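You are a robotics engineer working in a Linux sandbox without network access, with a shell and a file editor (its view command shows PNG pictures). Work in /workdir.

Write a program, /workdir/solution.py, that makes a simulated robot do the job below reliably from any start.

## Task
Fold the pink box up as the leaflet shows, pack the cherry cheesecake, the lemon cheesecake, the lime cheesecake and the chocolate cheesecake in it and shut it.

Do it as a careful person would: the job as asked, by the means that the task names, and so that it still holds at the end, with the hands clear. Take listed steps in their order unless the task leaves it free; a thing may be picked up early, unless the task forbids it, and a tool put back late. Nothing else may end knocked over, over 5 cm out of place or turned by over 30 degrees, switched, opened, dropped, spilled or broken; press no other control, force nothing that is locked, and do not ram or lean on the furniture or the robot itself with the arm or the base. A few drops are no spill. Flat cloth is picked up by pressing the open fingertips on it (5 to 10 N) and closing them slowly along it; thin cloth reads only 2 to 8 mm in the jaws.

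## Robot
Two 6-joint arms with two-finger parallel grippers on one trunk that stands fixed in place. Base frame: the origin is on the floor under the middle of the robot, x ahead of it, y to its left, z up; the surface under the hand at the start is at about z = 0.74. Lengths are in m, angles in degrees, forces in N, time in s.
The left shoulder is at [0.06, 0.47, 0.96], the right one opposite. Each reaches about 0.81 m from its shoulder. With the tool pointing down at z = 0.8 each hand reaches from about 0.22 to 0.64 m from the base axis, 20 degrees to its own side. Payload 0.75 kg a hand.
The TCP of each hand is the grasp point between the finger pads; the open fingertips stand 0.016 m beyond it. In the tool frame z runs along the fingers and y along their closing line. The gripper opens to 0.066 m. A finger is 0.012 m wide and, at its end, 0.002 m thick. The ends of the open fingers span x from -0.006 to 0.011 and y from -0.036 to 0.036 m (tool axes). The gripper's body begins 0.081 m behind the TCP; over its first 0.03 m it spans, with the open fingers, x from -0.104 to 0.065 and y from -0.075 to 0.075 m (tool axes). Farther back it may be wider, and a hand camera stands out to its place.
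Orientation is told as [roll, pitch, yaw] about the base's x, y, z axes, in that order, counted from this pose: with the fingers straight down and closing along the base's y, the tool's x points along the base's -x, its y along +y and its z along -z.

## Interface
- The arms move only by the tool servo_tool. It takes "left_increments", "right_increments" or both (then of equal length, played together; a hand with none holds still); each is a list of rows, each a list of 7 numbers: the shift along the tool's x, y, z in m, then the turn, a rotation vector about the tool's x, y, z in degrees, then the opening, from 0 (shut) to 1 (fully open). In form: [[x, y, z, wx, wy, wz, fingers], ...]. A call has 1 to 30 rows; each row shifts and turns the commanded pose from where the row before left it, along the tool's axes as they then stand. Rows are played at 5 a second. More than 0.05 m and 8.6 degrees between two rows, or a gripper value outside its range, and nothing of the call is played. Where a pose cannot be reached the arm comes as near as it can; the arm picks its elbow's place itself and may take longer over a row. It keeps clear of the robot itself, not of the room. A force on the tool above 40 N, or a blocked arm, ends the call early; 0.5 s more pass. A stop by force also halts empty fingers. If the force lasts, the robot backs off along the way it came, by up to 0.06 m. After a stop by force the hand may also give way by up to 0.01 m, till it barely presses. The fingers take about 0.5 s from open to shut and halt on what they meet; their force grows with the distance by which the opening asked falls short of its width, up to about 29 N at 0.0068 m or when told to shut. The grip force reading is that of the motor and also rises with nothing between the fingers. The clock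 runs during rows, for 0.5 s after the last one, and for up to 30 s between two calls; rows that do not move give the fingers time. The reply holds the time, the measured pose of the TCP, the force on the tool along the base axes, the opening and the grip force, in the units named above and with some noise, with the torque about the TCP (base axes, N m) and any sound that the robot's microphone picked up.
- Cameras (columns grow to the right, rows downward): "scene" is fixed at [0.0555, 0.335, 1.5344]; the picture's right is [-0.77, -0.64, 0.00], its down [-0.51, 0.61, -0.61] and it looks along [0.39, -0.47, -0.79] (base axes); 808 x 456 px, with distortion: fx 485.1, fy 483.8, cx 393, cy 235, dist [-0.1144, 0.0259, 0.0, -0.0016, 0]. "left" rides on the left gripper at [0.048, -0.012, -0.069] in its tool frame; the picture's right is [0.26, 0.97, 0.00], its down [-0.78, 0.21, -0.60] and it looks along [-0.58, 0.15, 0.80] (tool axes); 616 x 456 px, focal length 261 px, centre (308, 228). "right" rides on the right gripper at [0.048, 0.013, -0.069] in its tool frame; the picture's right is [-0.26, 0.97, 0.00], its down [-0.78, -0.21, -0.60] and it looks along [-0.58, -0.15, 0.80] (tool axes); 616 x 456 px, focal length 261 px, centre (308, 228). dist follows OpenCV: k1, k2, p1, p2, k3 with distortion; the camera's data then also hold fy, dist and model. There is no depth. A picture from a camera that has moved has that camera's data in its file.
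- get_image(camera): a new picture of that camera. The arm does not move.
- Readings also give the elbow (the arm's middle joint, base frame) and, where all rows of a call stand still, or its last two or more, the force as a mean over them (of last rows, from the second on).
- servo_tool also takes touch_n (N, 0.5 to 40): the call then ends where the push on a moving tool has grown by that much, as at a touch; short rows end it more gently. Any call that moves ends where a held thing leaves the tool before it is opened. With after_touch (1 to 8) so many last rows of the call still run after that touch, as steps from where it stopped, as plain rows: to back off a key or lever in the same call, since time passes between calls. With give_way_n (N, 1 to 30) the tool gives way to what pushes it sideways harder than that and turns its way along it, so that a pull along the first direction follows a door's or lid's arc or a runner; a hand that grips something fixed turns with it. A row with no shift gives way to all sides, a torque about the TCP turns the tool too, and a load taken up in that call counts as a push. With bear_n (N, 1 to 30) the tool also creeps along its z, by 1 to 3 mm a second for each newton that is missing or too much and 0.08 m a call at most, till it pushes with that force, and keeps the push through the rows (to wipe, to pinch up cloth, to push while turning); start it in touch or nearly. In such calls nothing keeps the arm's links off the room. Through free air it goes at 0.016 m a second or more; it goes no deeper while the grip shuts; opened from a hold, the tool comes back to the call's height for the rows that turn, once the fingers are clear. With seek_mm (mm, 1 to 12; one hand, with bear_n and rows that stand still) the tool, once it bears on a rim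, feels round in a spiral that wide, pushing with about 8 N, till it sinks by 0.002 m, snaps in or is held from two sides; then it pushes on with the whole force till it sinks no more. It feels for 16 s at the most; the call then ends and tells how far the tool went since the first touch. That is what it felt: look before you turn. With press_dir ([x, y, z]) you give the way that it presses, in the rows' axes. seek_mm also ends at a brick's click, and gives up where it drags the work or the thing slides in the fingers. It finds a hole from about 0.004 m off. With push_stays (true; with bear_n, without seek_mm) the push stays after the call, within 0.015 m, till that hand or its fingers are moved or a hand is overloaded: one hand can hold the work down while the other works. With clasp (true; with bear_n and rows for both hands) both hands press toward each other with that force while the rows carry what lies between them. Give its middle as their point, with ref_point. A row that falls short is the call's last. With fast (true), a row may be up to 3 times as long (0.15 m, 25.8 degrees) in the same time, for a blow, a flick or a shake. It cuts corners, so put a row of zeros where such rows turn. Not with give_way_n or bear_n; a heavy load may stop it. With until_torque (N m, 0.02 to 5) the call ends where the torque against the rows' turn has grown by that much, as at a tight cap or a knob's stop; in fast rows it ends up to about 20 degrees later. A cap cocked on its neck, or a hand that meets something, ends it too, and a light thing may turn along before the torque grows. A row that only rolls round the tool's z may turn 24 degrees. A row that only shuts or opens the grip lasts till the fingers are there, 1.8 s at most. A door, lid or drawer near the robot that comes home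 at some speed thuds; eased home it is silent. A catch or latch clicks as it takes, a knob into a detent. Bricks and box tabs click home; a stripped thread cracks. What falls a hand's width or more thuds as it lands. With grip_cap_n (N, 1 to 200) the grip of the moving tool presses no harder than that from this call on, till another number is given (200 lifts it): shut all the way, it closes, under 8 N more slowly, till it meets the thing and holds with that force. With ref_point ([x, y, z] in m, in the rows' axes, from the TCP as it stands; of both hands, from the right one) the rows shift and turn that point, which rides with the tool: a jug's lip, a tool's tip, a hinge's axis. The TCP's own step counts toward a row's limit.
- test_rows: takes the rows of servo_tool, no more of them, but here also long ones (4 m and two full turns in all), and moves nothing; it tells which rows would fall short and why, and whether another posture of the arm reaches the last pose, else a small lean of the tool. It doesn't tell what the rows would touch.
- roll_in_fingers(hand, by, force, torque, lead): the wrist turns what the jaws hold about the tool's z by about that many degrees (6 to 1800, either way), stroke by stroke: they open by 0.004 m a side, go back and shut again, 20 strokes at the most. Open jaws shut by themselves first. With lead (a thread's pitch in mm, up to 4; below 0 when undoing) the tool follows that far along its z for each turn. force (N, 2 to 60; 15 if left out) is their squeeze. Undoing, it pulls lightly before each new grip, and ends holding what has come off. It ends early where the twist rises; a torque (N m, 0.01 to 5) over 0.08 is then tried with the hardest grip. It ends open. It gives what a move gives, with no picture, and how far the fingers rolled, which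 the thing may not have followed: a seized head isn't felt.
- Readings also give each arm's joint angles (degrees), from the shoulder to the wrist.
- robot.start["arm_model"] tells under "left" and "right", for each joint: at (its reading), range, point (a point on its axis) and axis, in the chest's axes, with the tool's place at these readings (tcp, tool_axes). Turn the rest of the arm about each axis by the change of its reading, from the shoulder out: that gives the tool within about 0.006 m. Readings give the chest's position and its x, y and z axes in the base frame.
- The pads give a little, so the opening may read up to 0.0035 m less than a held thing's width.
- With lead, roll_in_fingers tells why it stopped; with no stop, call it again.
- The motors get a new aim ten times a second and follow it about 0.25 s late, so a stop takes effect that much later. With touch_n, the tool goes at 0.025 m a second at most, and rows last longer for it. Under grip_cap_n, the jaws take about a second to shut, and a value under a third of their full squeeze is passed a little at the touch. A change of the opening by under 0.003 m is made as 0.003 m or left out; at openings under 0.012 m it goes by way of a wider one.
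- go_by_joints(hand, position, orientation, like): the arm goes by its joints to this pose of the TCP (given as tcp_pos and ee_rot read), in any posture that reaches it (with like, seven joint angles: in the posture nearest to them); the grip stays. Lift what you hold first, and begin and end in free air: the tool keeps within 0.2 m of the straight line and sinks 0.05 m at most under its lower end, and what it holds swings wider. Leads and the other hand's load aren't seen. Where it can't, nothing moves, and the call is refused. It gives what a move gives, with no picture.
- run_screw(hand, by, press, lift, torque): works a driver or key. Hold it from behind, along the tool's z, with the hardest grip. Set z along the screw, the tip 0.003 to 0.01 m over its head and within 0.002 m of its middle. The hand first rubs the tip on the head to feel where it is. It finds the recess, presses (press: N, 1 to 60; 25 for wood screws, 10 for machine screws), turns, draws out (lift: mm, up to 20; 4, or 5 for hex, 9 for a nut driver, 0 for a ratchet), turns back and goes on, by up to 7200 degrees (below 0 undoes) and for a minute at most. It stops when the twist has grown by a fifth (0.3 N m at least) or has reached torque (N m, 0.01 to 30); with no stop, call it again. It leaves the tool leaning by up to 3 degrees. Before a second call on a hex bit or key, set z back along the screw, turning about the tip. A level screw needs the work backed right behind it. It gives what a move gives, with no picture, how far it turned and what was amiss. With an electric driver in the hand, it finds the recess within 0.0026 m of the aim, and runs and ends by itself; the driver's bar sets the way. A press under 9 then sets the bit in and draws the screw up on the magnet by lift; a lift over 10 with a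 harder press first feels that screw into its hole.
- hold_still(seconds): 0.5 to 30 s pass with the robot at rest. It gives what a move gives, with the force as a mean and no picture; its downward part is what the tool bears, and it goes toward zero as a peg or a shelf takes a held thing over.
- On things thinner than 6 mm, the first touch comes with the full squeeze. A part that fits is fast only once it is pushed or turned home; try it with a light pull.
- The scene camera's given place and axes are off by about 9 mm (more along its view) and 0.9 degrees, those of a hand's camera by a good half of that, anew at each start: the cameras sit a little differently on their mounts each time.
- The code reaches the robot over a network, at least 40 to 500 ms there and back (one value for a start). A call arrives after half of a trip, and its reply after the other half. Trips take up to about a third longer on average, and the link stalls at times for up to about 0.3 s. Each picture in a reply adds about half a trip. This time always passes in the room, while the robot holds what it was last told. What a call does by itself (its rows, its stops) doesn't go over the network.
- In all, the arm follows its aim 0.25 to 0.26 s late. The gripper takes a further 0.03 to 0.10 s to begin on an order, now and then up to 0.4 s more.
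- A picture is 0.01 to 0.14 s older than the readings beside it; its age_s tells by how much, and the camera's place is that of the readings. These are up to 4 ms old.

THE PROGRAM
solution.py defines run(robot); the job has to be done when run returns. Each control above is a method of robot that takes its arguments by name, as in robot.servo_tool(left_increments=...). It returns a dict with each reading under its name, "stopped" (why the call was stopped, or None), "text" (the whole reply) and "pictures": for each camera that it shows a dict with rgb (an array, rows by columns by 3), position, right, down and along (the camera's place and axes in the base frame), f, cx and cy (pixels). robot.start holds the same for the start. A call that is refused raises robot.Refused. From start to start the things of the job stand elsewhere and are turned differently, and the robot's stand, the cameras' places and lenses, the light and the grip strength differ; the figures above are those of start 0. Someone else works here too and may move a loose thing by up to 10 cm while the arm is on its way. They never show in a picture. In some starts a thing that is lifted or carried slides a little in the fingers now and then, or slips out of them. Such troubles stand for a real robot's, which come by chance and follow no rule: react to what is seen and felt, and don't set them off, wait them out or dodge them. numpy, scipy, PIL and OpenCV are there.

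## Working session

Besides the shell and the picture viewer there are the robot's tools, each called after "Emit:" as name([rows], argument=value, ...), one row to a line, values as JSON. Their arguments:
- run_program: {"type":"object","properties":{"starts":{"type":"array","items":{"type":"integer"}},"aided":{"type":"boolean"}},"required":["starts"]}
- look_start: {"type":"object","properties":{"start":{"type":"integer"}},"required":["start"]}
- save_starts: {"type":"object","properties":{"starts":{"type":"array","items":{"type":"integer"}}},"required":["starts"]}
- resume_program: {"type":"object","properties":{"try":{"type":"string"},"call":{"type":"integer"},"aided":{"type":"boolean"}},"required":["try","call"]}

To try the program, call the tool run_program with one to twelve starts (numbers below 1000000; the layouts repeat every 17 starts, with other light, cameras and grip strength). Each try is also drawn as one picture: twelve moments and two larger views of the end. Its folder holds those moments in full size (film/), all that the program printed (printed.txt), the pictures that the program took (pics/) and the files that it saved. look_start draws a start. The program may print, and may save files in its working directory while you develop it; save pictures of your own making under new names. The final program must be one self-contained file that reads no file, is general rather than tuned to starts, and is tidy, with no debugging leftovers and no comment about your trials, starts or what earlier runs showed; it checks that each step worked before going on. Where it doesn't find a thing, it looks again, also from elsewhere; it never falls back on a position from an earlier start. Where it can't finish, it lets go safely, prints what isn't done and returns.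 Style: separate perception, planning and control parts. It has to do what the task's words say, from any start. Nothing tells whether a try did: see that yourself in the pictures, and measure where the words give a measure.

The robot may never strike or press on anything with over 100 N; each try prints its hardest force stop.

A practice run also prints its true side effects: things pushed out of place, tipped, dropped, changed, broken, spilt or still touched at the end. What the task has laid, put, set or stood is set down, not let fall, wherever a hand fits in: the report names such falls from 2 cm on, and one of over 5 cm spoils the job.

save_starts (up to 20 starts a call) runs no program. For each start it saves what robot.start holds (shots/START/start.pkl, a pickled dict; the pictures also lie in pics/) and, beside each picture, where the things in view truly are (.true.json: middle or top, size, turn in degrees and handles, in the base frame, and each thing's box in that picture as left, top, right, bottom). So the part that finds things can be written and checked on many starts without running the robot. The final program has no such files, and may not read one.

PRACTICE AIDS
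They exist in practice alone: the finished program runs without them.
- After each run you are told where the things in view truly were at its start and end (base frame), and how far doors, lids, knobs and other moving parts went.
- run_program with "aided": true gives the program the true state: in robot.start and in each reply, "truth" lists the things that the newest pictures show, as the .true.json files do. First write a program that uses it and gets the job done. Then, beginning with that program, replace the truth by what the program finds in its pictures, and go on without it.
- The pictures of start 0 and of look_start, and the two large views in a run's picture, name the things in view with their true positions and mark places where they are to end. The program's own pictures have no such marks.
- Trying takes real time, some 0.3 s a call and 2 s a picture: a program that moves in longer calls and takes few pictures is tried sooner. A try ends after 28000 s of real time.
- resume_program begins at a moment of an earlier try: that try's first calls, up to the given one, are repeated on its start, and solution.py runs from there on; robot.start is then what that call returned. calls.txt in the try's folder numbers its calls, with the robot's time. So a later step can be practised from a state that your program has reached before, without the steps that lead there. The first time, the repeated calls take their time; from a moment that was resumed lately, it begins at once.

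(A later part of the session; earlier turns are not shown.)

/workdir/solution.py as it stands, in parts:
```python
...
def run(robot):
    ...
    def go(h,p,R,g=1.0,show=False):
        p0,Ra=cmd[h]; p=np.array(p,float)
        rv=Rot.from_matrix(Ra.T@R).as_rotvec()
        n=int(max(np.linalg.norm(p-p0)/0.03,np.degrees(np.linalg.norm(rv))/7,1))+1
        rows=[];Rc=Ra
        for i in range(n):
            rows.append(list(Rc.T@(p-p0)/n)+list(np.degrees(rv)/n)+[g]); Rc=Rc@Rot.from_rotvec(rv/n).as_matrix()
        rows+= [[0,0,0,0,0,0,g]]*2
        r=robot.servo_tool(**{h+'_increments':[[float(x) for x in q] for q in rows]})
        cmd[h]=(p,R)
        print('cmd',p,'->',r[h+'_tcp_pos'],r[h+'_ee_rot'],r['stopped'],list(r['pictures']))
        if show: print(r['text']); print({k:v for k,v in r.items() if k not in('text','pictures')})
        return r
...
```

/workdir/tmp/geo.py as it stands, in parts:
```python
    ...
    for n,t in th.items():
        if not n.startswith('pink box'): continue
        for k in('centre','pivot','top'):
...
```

View /workdir/tmp/m1.png

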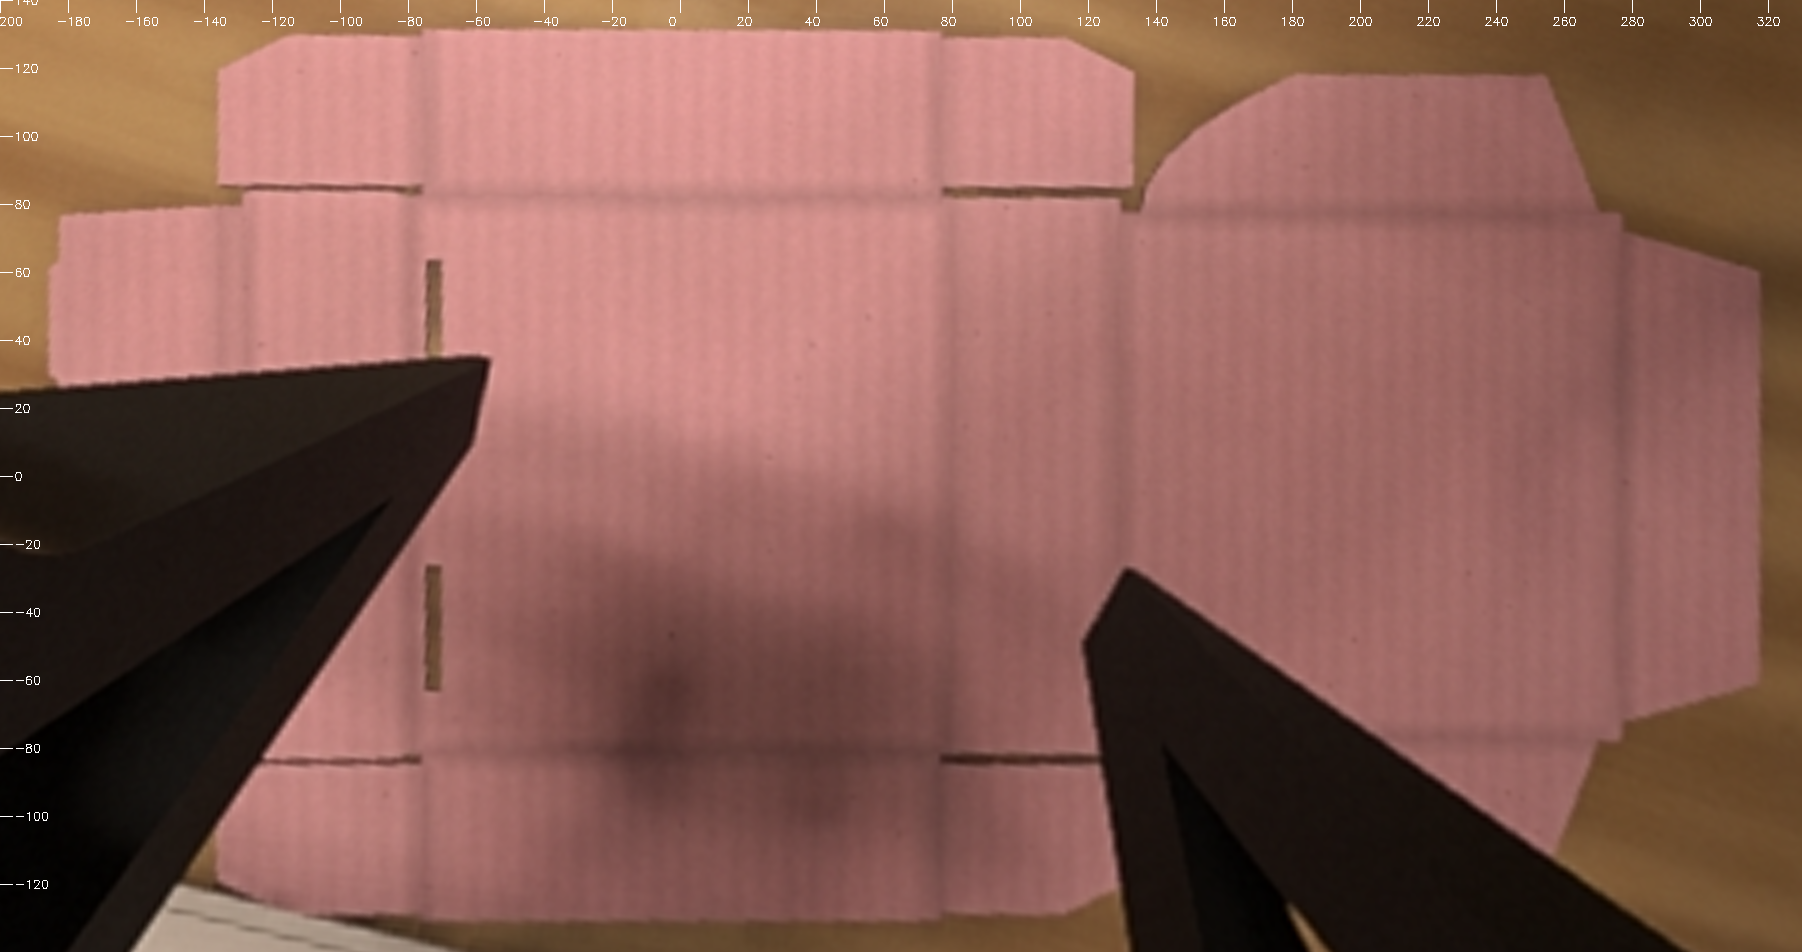

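```bash
cd /workdir; mkdir -p src; cat > src/base.py <<'E'
import numpy as np, pickle, cv2, os, time
from scipy.spatial.transform import Rotation as Rot
DOWN=np.diag([-1.,1.,-1.])
def rot(v): return Rot.from_rotvec(v).as_matrix()
def rotvec(R): return Rot.from_matrix(R).as_rotvec()
def rpy2R(rpy): return Rot.from_euler('xyz',rpy,degrees=True).as_matrix()@DOWN
def pose(R=np.eye(3),p=(0,0,0)):
    T=np.eye(4);T[:3,:3]=R;T[:3,3]=p;return T
def inv(T): return pose(T[:3,:3].T,-T[:3,:3].T@T[:3,3])
def read_pose(r,h): return pose(rpy2R(r[h+'_ee_rot']),r[h+'_tcp_pos'])
def cam_pose(c):
    R=np.array([c['right'],c['down'],c['along']]).T
    u,_,v=np.linalg.svd(R); return pose(u@v,c['position'])
class Kin:
    J=[0,1,3,4,5,6]
    def __init__(s,st,h):
        m=st['arm_model'][h];C=pose(np.array(st['chest axes']).T,st['chest position'])
        C=pose(np.eye(3),[0,0,0.96])
        s.q0=np.radians(m['at'])[s.J];s.lim=np.radians(m['range'])[s.J]
        s.pt=np.array(m['point'])[s.J]+C[:3,3];s.ax=np.array(m['axis'])[s.J];s.ax/=np.linalg.norm(s.ax,axis=1)[:,None]
        u,_,v=np.linalg.svd(np.array(m['tool_axes']).T)
        s.T0=C@pose(u@v,m['tcp'])
    def fk(s,q,jac=False):
        T=np.eye(4);A=[];P=[]
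        for a,p,d in zip(s.ax,s.pt,q-s.q0):
            A.append(T[:3,:3]@a);P.append(T[:3,:3]@p+T[:3,3]);R=cv2.Rodrigues(a*d)[0];T=T@pose(R,p-R@p)
        T=T@s.T0
        if not jac:return T
        A=np.array(A);P=np.array(P)
        return T,np.vstack([np.cross(A,T[:3,3]-P).T,A.T]),P
    def ik(s,T,q):
        q=q.copy()
        for _ in range(60):
            F,J,_p=s.fk(q,True);e=np.r_[T[:3,3]-F[:3,3],cv2.Rodrigues(T[:3,:3]@F[:3,:3].T)[0].ravel()]
            if np.abs(e).max()<1e-6:break
            d=np.linalg.solve(J.T@J+1e-6*np.eye(6),J.T@e);q+=d*min(1,0.3/np.abs(d).max())
            q=np.clip(q,s.lim[:,0],s.lim[:,1])
        return q,np.abs(e).max()
E
cat > src/exp1.py <<'E'
def run(robot):
    st=robot.start
    print(os.getcwd(),os.path.exists('/workdir/src/base.py'))
    cmd={h:read_pose(st,h) for h in('left','right')}
    log=[('start',st)]
    def go(h,T,g=1.0,v=0.02,hold=2):
        A=cmd[h];rv=rotvec(A[:3,:3].T@T[:3,:3]);d=T[:3,3]-A[:3,3]
        n=int(max(np.linalg.norm(d)/v,np.degrees(np.linalg.norm(rv))/6,1))+1
        rows=[];Rc=A[:3,:3]
        for i in range(n):
            rows.append([float(x) for x in list(Rc.T@d/n)+list(np.degrees(rv)/n)+[g]]); Rc=Rc@rot(rv/n)
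        rows+= [[0,0,0,0,0,0,g]]*hold
        for i in range(0,len(rows),30): r=robot.servo_tool(**{h+'_increments':rows[i:i+30]})
        cmd[h]=T
        log.append(('move',h,T,r))
        if r['stopped']:print(r['stopped'])
        return r
    def pic(c):
        r=robot.get_image(camera=c); log.append(('pic',c,r)); return r
    rng=np.random.default_rng(1)
    b=[t for t in st['truth'] if t['name']=='pink box'][0]['centre']
    go('left',pose(rpy2R([0,0,0]),[0.3,0.35,1.0]))
    for h in('right','left'):
        for k in range(14):
            if h=='right':
                p=np.array([b[0]-0.02,b[1]-0.02,0.9])+rng.uniform(-1,1,3)*[0.06,0.08,0.04]
                R=rot([0,0,rng.uniform(-1.2,1.2)])@rpy2R([rng.uniform(-25,25),rng.uniform(-5,30),0])
            else:
                p=np.array([b[0]-0.05,b[1]+0.13,0.9])+rng.uniform(-1,1,3)*[0.04,0.04,0.04]
                R=rot([0,0,rng.uniform(-1.5,-0.7)])@rpy2R([rng.uniform(-15,15),rng.uniform(-40,-15),0])
            go(h,pose(R,p));pic(h)
            if k<5:
                for d in ([0,0,1],[1,0,0],[0,1,0]):
                    if k%3!=[2,0,1].index(int(np.argmax(d))):continue
                    for s in [1]*5+[-1]*10+[1]*5:
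                        p=p+0.005*s*np.array(d);go(h,pose(R,p),hold=0)
                        if k<2 and s>0 and rng.random()<0.4:pic(h)
        go(h,pose(rpy2R([0,0,0]),[0.3,-0.4 if h=='right' else 0.3,1.0]))
        for g in (1,.5,.25,0,1):
            go(h,cmd[h],g,hold=5);pic(h)
    pickle.dump(log,open('log.pkl','wb'))
E
cat src/base.py src/exp1.py > solution.py
```

```text
(no output)
```

Emit:
run_program(starts=[0,16], aided=true)

```text
start 0: the program ran to its end; ended at 423 s after 295 calls; force stops 0; side effects: none; picture: runs/003_start0/film.png
truly, at the start (base frame, m): pink box middle [0.458, -0.188, 0.741], turned 162.0 degrees; cherry cheesecake middle [0.305, 0.167, 0.762], turned -110.0 degrees; pink box inside top [0.457, -0.19, 0.743], turned 162.0 degrees; lemon cheesecake middle [0.381, 0.141, 0.762], turned -60.0 degrees; lime cheesecake middle [0.456, 0.114, 0.762], turned -10.0 degrees; chocolate cheesecake middle [0.532, 0.087, 0.762], turned 40.0 degrees; cake board middle [0.418, 0.127, 0.745], turned -110.0 degrees; pink box right side middle [0.357, -0.155, 0.741], turned to -0.0 degrees (shut 90.0, open 0.0); pink box right back ear middle [0.325, -0.253, 0.741], turned to 0.0 degrees (shut 90.0, open 0.0); pink box back wall middle [0.425, -0.287, 0.741], turned to -0.0 degrees (shut 90.0, open 0.0); pink box right front ear middle [0.39, -0.055, 0.741], turned to -0.0 degrees (shut 90.0, open 0.0); pink box front wall middle [0.491, -0.09, 0.741], turned to -0.0 degrees (shut 90.0, open 0.0); pink box inner wall middle [0.508, -0.037, 0.741], turned to 0.0 degrees (shut 90.0, open 0.0); pink box right lid wing middle [0.302, -0.353, 0.741], turned to 0.0 degrees (shut 90.0, open 0.0); pink box wall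 top middle [0.499, -0.063, 0.741], turned to -0.0 degrees (shut 90.0, open 0.0); pink box lid middle [0.394, -0.38, 0.741], turned to 0.0 degrees (shut 90.0, open 0.0)
truly, at the end (base frame, m): pink box middle [0.458, -0.188, 0.741], turned 162.0 degrees; cherry cheesecake middle [0.305, 0.167, 0.762], turned -110.0 degrees; pink box inside top [0.457, -0.19, 0.743], turned 162.0 degrees; lemon cheesecake middle [0.381, 0.141, 0.762], turned -60.0 degrees; lime cheesecake middle [0.456, 0.114, 0.762], turned -10.0 degrees; chocolate cheesecake middle [0.532, 0.087, 0.762], turned 40.0 degrees; pink box right lid wing middle [0.302, -0.353, 0.741], turned to 0.0 degrees (shut 90.0, open 0.0); pink box lid middle [0.394, -0.38, 0.741], turned to 0.0 degrees (shut 90.0, open 0.0); pink box lid flap middle [0.365, -0.469, 0.741], turned to 0.0 degrees (shut 90.0, open 0.0); pink box right back ear middle [0.325, -0.253, 0.741], turned to 0.0 degrees (shut 90.0, open 0.0); pink box back wall middle [0.425, -0.287, 0.741], turned to -0.0 degrees (shut 90.0, open 0.0); pink box left lid wing middle [0.484, -0.413, 0.741], turned to 0.0 degrees (shut 90.0, open 0.0); cake board middle [0.418, 0.127, 0.745], turned -110.0 degrees; pink box left back ear middle [0.526, -0.319, 0.741], turned to 0.0 degrees (shut 90.0, open 0.0); pink box right side middle [0.357, -0.155, 0.741], turned to -0.0 degrees (shut 90.0, open 0.0); pink box left side middle [0.559, -0.221, 0.741], turned to -0.0 degrees (shut 90.0, open 0.0)
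truly, parts that move: pink box right side turns from 90 (shut) to 0 (open) degrees: -0 at the start, -0 to -0 on the way, -0 at the end; pink box right back ear turns from 90 (shut) to 0 (open) degrees: 0 at the start, 0 to 0 on the way, 0 at the end; pink box back wall turns from 90 (shut) to 0 (open) degrees: -0 at the start, -0 to -0 on the way, -0 at the end; pink box right front ear turns from 90 (shut) to 0 (open) degrees: -0 at the start, -0 to -0 on the way, -0 at the end; pink box front wall turns from 90 (shut) to 0 (open) degrees: -0 at the start, -0 to -0 on the way, -0 at the end; pink box inner wall turns from 90 (shut) to 0 (open) degrees: 0 at the start, 0 to 0 on the way, 0 at the end; pink box right lid wing turns from 90 (shut) to 0 (open) degrees: 0 at the start, 0 to 0 on the way, 0 at the end; pink box wall top turns from 90 (shut) to 0 (open) degrees: -0 at the start, -0 to -0 on the way, -0 at the end
/workdir/runs/003_start0 True

start 16: the program ran to its end; ended at 340 s after 295 calls; force stops 0; side effects: none; picture: runs/003_start16/film.png
truly, at the start (base frame, m): pink box middle [0.397, -0.145, 0.741], turned -174.0 degrees; cherry cheesecake middle [0.29, 0.126, 0.762], turned -87.0 degrees; pink box inside top [0.397, -0.146, 0.743], turned -174.0 degrees; lemon cheesecake middle [0.37, 0.13, 0.762], turned -37.0 degrees; lime cheesecake middle [0.45, 0.133, 0.762], turned 13.0 degrees; chocolate cheesecake middle [0.529, 0.137, 0.762], turned 63.0 degrees; cake board middle [0.41, 0.132, 0.745], turned -87.0 degrees; pink box right front ear middle [0.281, -0.051, 0.741], turned to -0.0 degrees (shut 90.0, open 0.0); pink box inner wall middle [0.38, 0.014, 0.741], turned to 0.0 degrees (shut 90.0, open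 0.0); pink box right side middle [0.292, -0.156, 0.741], turned to -0.0 degrees (shut 90.0, open 0.0); pink box front wall middle [0.386, -0.041, 0.741], turned to -0.0 degrees (shut 90.0, open 0.0); pink box wall top middle [0.383, -0.014, 0.741], turned to -0.0 degrees (shut 90.0, open 0.0); pink box left front ear middle [0.491, -0.029, 0.741], turned to -0.0 degrees (shut 90.0, open 0.0); cheesecloth middle [0.697, 0.195, 0.761], its own corners [[0.671, 0.182, 0.742], [0.653, 0.29, 0.765], [0.717, 0.218, 0.806], [0.768, 0.074, 0.741]], 23% lying open; pink box right back ear middle [0.303, -0.258, 0.741], turned to 0.0 degrees (shut 90.0, open 0.0); pink box back wall middle [0.408, -0.248, 0.741], turned to -0.0 degrees (shut 90.0, open 0.0)
truly, at the end (base frame, m): pink box middle [0.397, -0.145, 0.741], turned -174.0 degrees; cherry cheesecake middle [0.29, 0.126, 0.762], turned -87.0 degrees; pink box inside top [0.397, -0.146, 0.743], turned -174.0 degrees; lemon cheesecake middle [0.37, 0.13, 0.762], turned -37.0 degrees; chocolate cheesecake middle [0.529, 0.137, 0.762], turned 63.0 degrees; pink box right lid wing middle [0.324, -0.359, 0.741], turned to 0.0 degrees (shut 90.0, open 0.0); pink box lid middle [0.419, -0.346, 0.741], turned to 0.0 degrees (shut 90.0, open 0.0); pink box right back ear middle [0.303, -0.258, 0.741], turned to 0.0 degrees (shut 90.0, open 0.0); pink box lid flap middle [0.428, -0.439, 0.741], turned to 0.0 degrees (shut 90.0, open 0.0); pink box back wall middle [0.408, -0.248, 0.741], turned to -0.0 degrees (shut 90.0, open 0.0); cake board middle [0.41, 0.132, 0.745], turned -87.0 degrees; pink box left lid wing middle [0.514, -0.339, 0.741], turned to 0.0 degrees (shut 90.0, open 0.0); pink box right side middle [0.292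, -0.156, 0.741], turned to -0.0 degrees (shut 90.0, open 0.0); pink box left back ear middle [0.513, -0.236, 0.741], turned to 0.0 degrees (shut 90.0, open 0.0); pink box inner wall middle [0.38, 0.014, 0.741], turned to 0.0 degrees (shut 90.0, open 0.0); pink box wall top middle [0.383, -0.014, 0.741], turned to -0.0 degrees (shut 90.0, open 0.0)
truly, parts that move: pink box right front ear turns from 90 (shut) to 0 (open) degrees: -0 at the start, -0 to -0 on the way, -0 at the end; pink box inner wall turns from 90 (shut) to 0 (open) degrees: 0 at the start, 0 to 0 on the way, 0 at the end; pink box right side turns from 90 (shut) to 0 (open) degrees: -0 at the start, -0 to -0 on the way, -0 at the end; pink box front wall turns from 90 (shut) to 0 (open) degrees: -0 at the start, -0 to -0 on the way, -0 at the end; pink box wall top turns from 90 (shut) to 0 (open) degrees: -0 at the start, -0 to -0 on the way, -0 at the end; pink box left front ear turns from 90 (shut) to 0 (open) degrees: -0 at the start, -0 to -0 on the way, -0 at the end; pink box right back ear turns from 90 (shut) to 0 (open) degrees: 0 at the start, 0 to 0 on the way, 0 at the end; pink box back wall turns from 90 (shut) to 0 (open) degrees: -0 at the start, -0 to -0 on the way, -0 at the end
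/workdir/runs/003_start16 True
```

```bash
cd /workdir; cat > tmp/an1.py <<'E'
import sys;sys.path.insert(0,'src')
from base import *
np.set_printoptions(precision=2,suppress=True,linewidth=200)
log=pickle.load(open(sys.argv[1]+'/log.pkl','rb'));st=log[0][1]
K={h:Kin(st,h) for h in('left','right')}
n=0
for e in log[1:]:
    if e[0]!='move':continue
    _,h,T,r=e
    if h!=sys.argv[2]:continue
    q=np.radians(r[h+'_joint angles'])[Kin.J];F=K[h].fk(q);M=read_pose(r,h)
    qc,err=K[h].ik(T,q);qm,_=K[h].ik(M,q)
    n+=1
    if int(sys.argv[3])<=n<int(sys.argv[4]):print(n,'fk-read',(F-M)[:3,3]*1e3,'read-cmd',(M-T)[:3,3]*1e3,'qc',np.degrees(qc).round(1),'dq',np.degrees(qm-qc),r[h+'_force'])
E
python3 tmp/an1.py runs/003_start0 right 1 45 | cut -c1-220
```

```text
1 fk-read [-0.13  0.1   0.31] read-cmd [-0.72 -2.67  4.37] qc [ 46.   40.3  66.  -11.9  80.8 -13.9] dq [-0.21 -0.83  0.62  0.15  0.13  0.03] [-3.3, -3.0, 0.3]
2 fk-read [0.25 0.05 0.37] read-cmd [-0.02 -1.57  2.27] qc [ 46.   40.   65.6 -11.9  81.5 -14.1] dq [-0.16 -0.51  0.45  0.08 -0.12  0.15] [-4.1, -5.3, -0.1]
3 fk-read [ 0.14  0.06 -0.16] read-cmd [ 0.68 -1.07  0.47] qc [ 46.   39.7  65.2 -11.8  82.2 -14.3] dq [-0.16 -0.15  0.17  0.04 -0.12  0.05] [-4.5, -4.9, -0.2]
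4 fk-read [ 0.08  0.17 -0.28] read-cmd [ 0.58 -0.97 -1.33] qc [ 46.   39.4  64.7 -11.8  83.  -14.4] dq [-0.16  0.13  0.03  0.09 -0.04  0.04] [-4.7, -4.6, -0.9]
5 fk-read [ 0.14 -0.06 -0.4 ] read-cmd [ 0.18 -1.17 -4.03] qc [ 46.   39.1  64.2 -11.8  83.7 -14.6] dq [-0.14  0.41  0.06  0.09 -0.06 -0.02] [-3.1, -3.9, 0.3]
6 fk-read [ 0.22 -0.24 -0.25] read-cmd [-0.52 -1.67 -8.53] qc [ 46.   38.9  63.7 -11.8  84.5 -14.7] dq [-0.13  0.71  0.44  0.1  -0.4   0.07] [-1.1, -0.8, -1.4]
7 fk-read [ 0.09 -0.27  0.54] read-cmd [-0.22 -1.47 -2.93] qc [ 46.   39.1  64.2 -11.8  83.7 -14.6] dq [-0.11  0.4  -0.09  0.05  0.31 -0.06] [-1.2, -1.9, -0.7]
8 fk-read [0.35 0.01 0.04] read-cmd [ 1.08 -0.07  1.37] qc [ 46.   39.4  64.7 -11.8  83.  -14.4] dq [-0.13  0.09 -0.45  0.1   0.33 -0.21] [2.3, 2.2, 2.0]
9 fk-read [-0.12 -0.56 -0.21] read-cmd [1.48 0.53 3.47] qc [ 46.   39.7  65.2 -11.8  82.2 -14.3] dq [-0.14 -0.12 -0.51  0.17  0.29 -0.34] [1.6, 1.8, 1.0]
10 fk-read [ 0.66 -0.09  0.7 ] read-cmd [1.78 1.23 6.47] qc [ 46.   40.   65.6 -11.9  81.5 -14.1] dq [-0.1  -0.33 -0.75  0.14  0.52 -0.35] [0.2, 0.1, 1.7]
11 fk-read [ 0.26 -0.18  0.18] read-cmd [1.98 1.23 7.97] qc [ 46.   40.3  66.  -11.9  80.8 -13.9] dq [-0.14 -0.54 -0.68  0.2   0.48 -0.3 ] [1.4, 1.2, 2.2]
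12 fk-read [ 0.15 -0.36  0.07] read-cmd [1.98 1.43 7.77] qc [ 46.   40.7  66.4 -11.9  80.1 -13.8] dq [-0.12 -0.53 -0.65  0.19  0.43 -0.37] [1.3, 0.8, 2.6]
13 fk-read [ 0.15 -0.37 -0.35] read-cmd [1.48 1.03 6.67] qc [ 46.   41.   66.8 -11.9  79.4 -13.6] dq [-0.13 -0.43 -0.6   0.25  0.52 -0.3 ] [0.0, 0.1, 2.1]
14 fk-read [ 0.53 -0.11  0.27] read-cmd [1.58 1.43 7.07] qc [ 46.   41.4  67.1 -12.   78.7 -13.5] dq [-0.09 -0.55 -0.48  0.22  0.32 -0.13] [1.1, 0.8, 1.1]
15 fk-read [ 0.16  0.01 -0.25] read-cmd [1.58 1.03 7.47] qc [ 46.   41.7  67.5 -12.   78.  -13.4] dq [-0.14 -0.6  -0.48  0.27  0.44 -0.41] [0.2, 0.2, 1.6]
16 fk-read [ 0.29 -0.22 -0.29] read-cmd [1.98 1.93 8.27] qc [ 46.   42.1  67.8 -12.   77.3 -13.2] dq [-0.12 -0.52 -0.8   0.33  0.62 -0.25] [1.0, 0.5, 1.9]
17 fk-read [-0.09  0.54  0.01] read-cmd [1.78 1.83 2.97] qc [ 46.   41.7  67.5 -12.   78.  -13.4] dq [-0.1  -0.11 -0.48  0.26 -0.01 -0.18] [0.3, 0.8, 0.7]
18 fk-read [-0.36  0.32  0.3 ] read-cmd [-0.02 -0.27 -1.93] qc [ 46.   41.4  67.1 -12.   78.7 -13.5] dq [-0.12  0.32 -0.21  0.27  0.16  0.01] [-4.0, -4.6, -0.8]
19 fk-read [-0.13  0.26  0.04] read-cmd [-0.82 -0.87 -6.03] qc [ 46.   41.   66.8 -11.9  79.4 -13.6] dq [-0.07  0.6   0.13  0.17 -0.17  0.06] [-2.1, -2.3, -1.7]
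20 fk-read [-0.21 -0.01 -0.11] read-cmd [-1.42 -1.47 -8.63] qc [ 46.   40.7  66.4 -11.9  80.1 -13.8] dq [-0.07  0.92  0.1   0.17 -0.03  0.16] [-2.4, -2.9, -3.0]
21 fk-read [-0.34 -0.05 -0.25] read-cmd [-0.72 -0.97 -9.93] qc [ 46.   40.3  66.  -11.9  80.8 -13.9] dq [-0.07  1.25 -0.24  0.15  0.08  0.14] [-1.2, -1.9, -2.4]
22 fk-read [0.07 0.16 0.14] read-cmd [-1.69  0.2  -7.48] qc [ 31.8  14.3 109.2  13.1  47.9  56.9] dq [ 0.19  1.01  0.05 -0.07 -0.2  -0.07] [4.3, 3.2, -1.7]
23 fk-read [0.05 0.18 0.19] read-cmd [-4.39 -1.5  -6.28] qc [ 31.4  14.9 108.2  13.1  48.3  56.6] dq [ 0.21  0.24  0.98 -0.06 -0.63  0.19] [-1.2, -0.9, -2.3]
24 fk-read [-0.44  0.02 -0.26] read-cmd [-1.79 -0.1   0.32] qc [ 31.   15.6 107.1  13.1  48.8  56.3] dq [ 0.15 -0.4   0.57 -0.   -0.43  0.2 ] [-3.5, -2.4, 0.3]
25 fk-read [ 0.37 -0.19  0.17] read-cmd [-1.79  0.4   2.22] qc [ 30.7  16.3 106.1  13.1  49.2  56. ] dq [ 0.18 -0.7   0.65  0.06 -0.53  0.21] [-4.5, -2.0, -0.5]
26 fk-read [-0.33 -0.3  -0.73] read-cmd [-2.59  1.1   2.22] qc [ 30.3  17.  105.   13.1  49.7  55.7] dq [ 0.33 -0.75  0.75  0.05 -0.59  0.35] [-4.6, -2.3, -0.8]
27 fk-read [0.1  0.23 0.15] read-cmd [-2.09  1.8   2.82] qc [ 29.9  17.7 103.9  13.   50.1  55.4] dq [ 0.33 -0.66  0.48  0.12 -0.37  0.36] [-4.0, -2.5, 0.3]
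28 fk-read [-0.05 -0.09  0.24] read-cmd [2.01 1.5  1.72] qc [ 30.3  17.  105.   13.1  49.7  55.7] dq [-0.    0.1  -0.49  0.1   0.12  0.11] [1.9, 1.3, 1.3]
29 fk-read [ 0.2  -0.25  0.38] read-cmd [-0.29  0.   -4.28] qc [ 30.7  16.3 106.1  13.1  49.2  56. ] dq [-0.    0.73 -0.26  0.02  0.22  0.2 ] [4.7, 2.8, -0.8]
30 fk-read [ 0.24 -0.02 -0.14] read-cmd [ 1.21  0.   -6.98] qc [ 31.   15.6 107.1  13.1  48.8  56.3] dq [-0.12  1.33 -0.59  0.05  0.2   0.04] [4.6, 3.0, 0.4]
31 fk-read [-0.39  0.2  -0.17] read-cmd [ 1.41 -0.3  -6.98] qc [ 31.4  14.9 108.2  13.1  48.3  56.6] dq [-0.12  1.36 -0.64 -0.11  0.27  0.03] [4.9, 3.1, -0.5]
32 fk-read [0.12 0.06 0.01] read-cmd [ 1.21 -0.3  -7.18] qc [ 31.8  14.3 109.2  13.1  47.9  56.9] dq [-0.13  1.32 -0.49 -0.01  0.09 -0.07] [4.3, 2.0, -1.0]
33 fk-read [-0.2  -0.16 -0.3 ] read-cmd [ 0.61  0.1  -8.08] qc [ 32.2  13.6 110.2  13.1  47.5  57.2] dq [ 0.01  1.35 -0.32 -0.09 -0.19  0.07] [4.3, 3.0, -0.8]
34 fk-read [0.09 0.37 0.74] read-cmd [ 1.41 -0.5  -7.18] qc [ 32.6  12.9 111.2  13.1  47.1  57.6] dq [-0.13  1.32 -0.46 -0.09  0.   -0.04] [4.3, 2.4, -1.0]
35 fk-read [0.47 0.12 0.46] read-cmd [ 1.11 -0.3  -6.58] qc [ 33.   12.3 112.2  13.1  46.7  57.9] dq [-0.09  1.24 -0.45 -0.11  0.07  0.03] [4.6, 2.4, -1.7]
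36 fk-read [0.08 0.29 0.16] read-cmd [ 0.61 -0.4  -6.48] qc [ 33.5  11.6 113.2  13.1  46.3  58.3] dq [-0.06  1.16 -0.34 -0.1   0.03  0.04] [5.0, 2.5, -0.4]
37 fk-read [-0.39 -0.32 -0.48] read-cmd [ 0.61  0.1  -6.08] qc [ 33.9  11.  114.2  13.   45.9  58.7] dq [-0.02  1.12 -0.34 -0.03 -0.02  0.05] [4.3, 3.0, -1.2]
38 fk-read [ 0.47 -0.17  0.59] read-cmd [-3.19  0.8  -4.98] qc [ 33.5  11.6 113.2  13.1  46.3  58.3] dq [ 0.41  0.45  0.41 -0.07 -0.4   0.46] [-1.4, -0.1, -1.9]
39 fk-read [-0.26  0.26  0.15] read-cmd [-2.09  1.7   0.12] qc [ 33.   12.3 112.2  13.1  46.7  57.9] dq [ 0.43 -0.25  0.37 -0.08 -0.43  0.54] [-3.4, -1.0, -0.6]
40 fk-read [-0.32 -0.2  -0.39] read-cmd [-1.49  1.9   3.22] qc [ 32.6  12.9 111.2  13.1  47.1  57.6] dq [ 0.38 -0.64  0.29 -0.06 -0.27  0.54] [-5.0, -2.2, 0.1]
41 fk-read [-0.18 -0.58 -0.21] read-cmd [-2.29  0.2   3.02] qc [ 32.2  13.6 110.2  13.1  47.5  57.2] dq [ 0.22 -0.87  0.69  0.01 -0.4   0.3 ] [-4.6, -1.9, -0.3]
42 fk-read [-0.15 -0.25 -0.11] read-cmd [-1.89  0.4   1.82] qc [ 31.8  14.3 109.2  13.1  47.9  56.9] dq [ 0.26 -0.7   0.71 -0.06 -0.65  0.33] [-4.6, -2.4, -0.9]
43 fk-read [-0.36  0.01  0.33] read-cmd [-0.12 -2.07  1.86] qc [ 47.7  37.4  67.  -25.   85.4  -8.3] dq [-0.2  -0.62  0.67  0.1  -0.34  0.34] [-4.2, -6.1, -0.9]
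44 fk-read [-0.39  0.37 -0.35] read-cmd [-0.12 -2.47  2.86] qc [ 48.   38.2  65.5 -25.   86.2  -8.3] dq [-0.19 -0.86  0.93  0.   -0.49  0.31] [-4.7, -6.2, -1.8]
```

```bash
cd /workdir; cat > tmp/an2.py <<'E'
import cv2,numpy as np
ims=[]
for s in range(16):
    im=cv2.GaussianBlur(cv2.imread(f'shots/{s}/pics/000_right.png').astype(np.float32),(0,0),1.0)
    L=np.log(im+4)
    pk=L[...,0]+L[...,2]-2*L[...,1]
    o=cv2.applyColorMap(np.clip((pk+0.5)*200,0,255).astype(np.uint8),cv2.COLORMAP_TURBO)
    ims.append(cv2.resize(o,(462,342),interpolation=cv2.INTER_AREA))
    v=pk[im[...,2]>60];h,e=np.histogram(v,bins=np.arange(-.6,.8,.05));print(s,' '.join('%2d'%(100*x/h.sum()) for x in h))
cv2.imwrite('tmp/m1.png',cv2.resize(np.vstack([np.hstack(ims[i*4:i*4+4]) for i in range(4)]),None,fx=.7,fy=.7))
E
python3 tmp/an2.py
```

```text
0  0  0  0  0  0  0  0  0  4 24 11 21  4  0  2  2  0  0 12 12  1  0  0  0  0  0  0
1  0  0  0  0  0  0  0 10 26 14 19  2  0  1  0  0  0 18  2  0  0  0  0  0  0  0  0
2  0  0  0  0  0  0  0  0  1 26  9 19  3  0  1  1  0  0 11 21  1  0  0  0  0  0  0
3  0  0  0  0  0  0  0  0  3 27 12 19  1  0  1  1  0  0 18 10  1  0  0  0  0  0  0
4  0  0  0  0  0  0  0  2 22 15 18  8  0  1  1  0  0  9 16  0  0  0  0  0  0  0  0
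5  0  0  0  0  0  0  0  0  0 22 14 15 14  0  0  2  0  0  1 22  2  1  0  0  0  0  0
6  0  0  0  0  0  0  0  0  0 20  6  9 18  0  0  3  0  0  2 31  4  1  0  0  0  0  0
7  0  0  0  0  0  0  0  0 16  4  4 21  1  1  3  0  0  1 35  5  1  0  0  0  0  0  0
8  0  0  0  0  0  0  0  0  4 27 23 20  5  0  1  1  0  0  7  6  0  0  0  0  0  0  0
9  0  0  0  0  0  0  0  0 12 15  9 13  0  0  1  0  0  1 33  9  0  0  0  0  0  0  0
10  0  0  0  0  0  0  0  0  8 17  3 22  1  0  2  1  0  0 26 12  1  0  0  0  0  0  0
11  0  0  0  0  0  0  0  0  0 13 17 13 18  0  0  2  0  0  3 25  2  0  0  0  0  0  0
12  0  0  0  0  0  0  0  0  0 22 20 11 16  0  0  2  0  0  7 15  1  0  0  0  0  0  0
13  0  0  0  0  0  0  0  2 22 13 17  6  0  1  1  0  0 22  8  0  0  0  0  0  0  0  0
14  0  0  0  0  0  0  0  0 20 25 11 12  1  1  1  0  0  2 21  0  0  0  0  0  0  0  0
15  0  0  0  0  0  0  0  0  0 20 13 27  5  0  1  1  0  0  7 18  1  0  0  0  0  0  0
```

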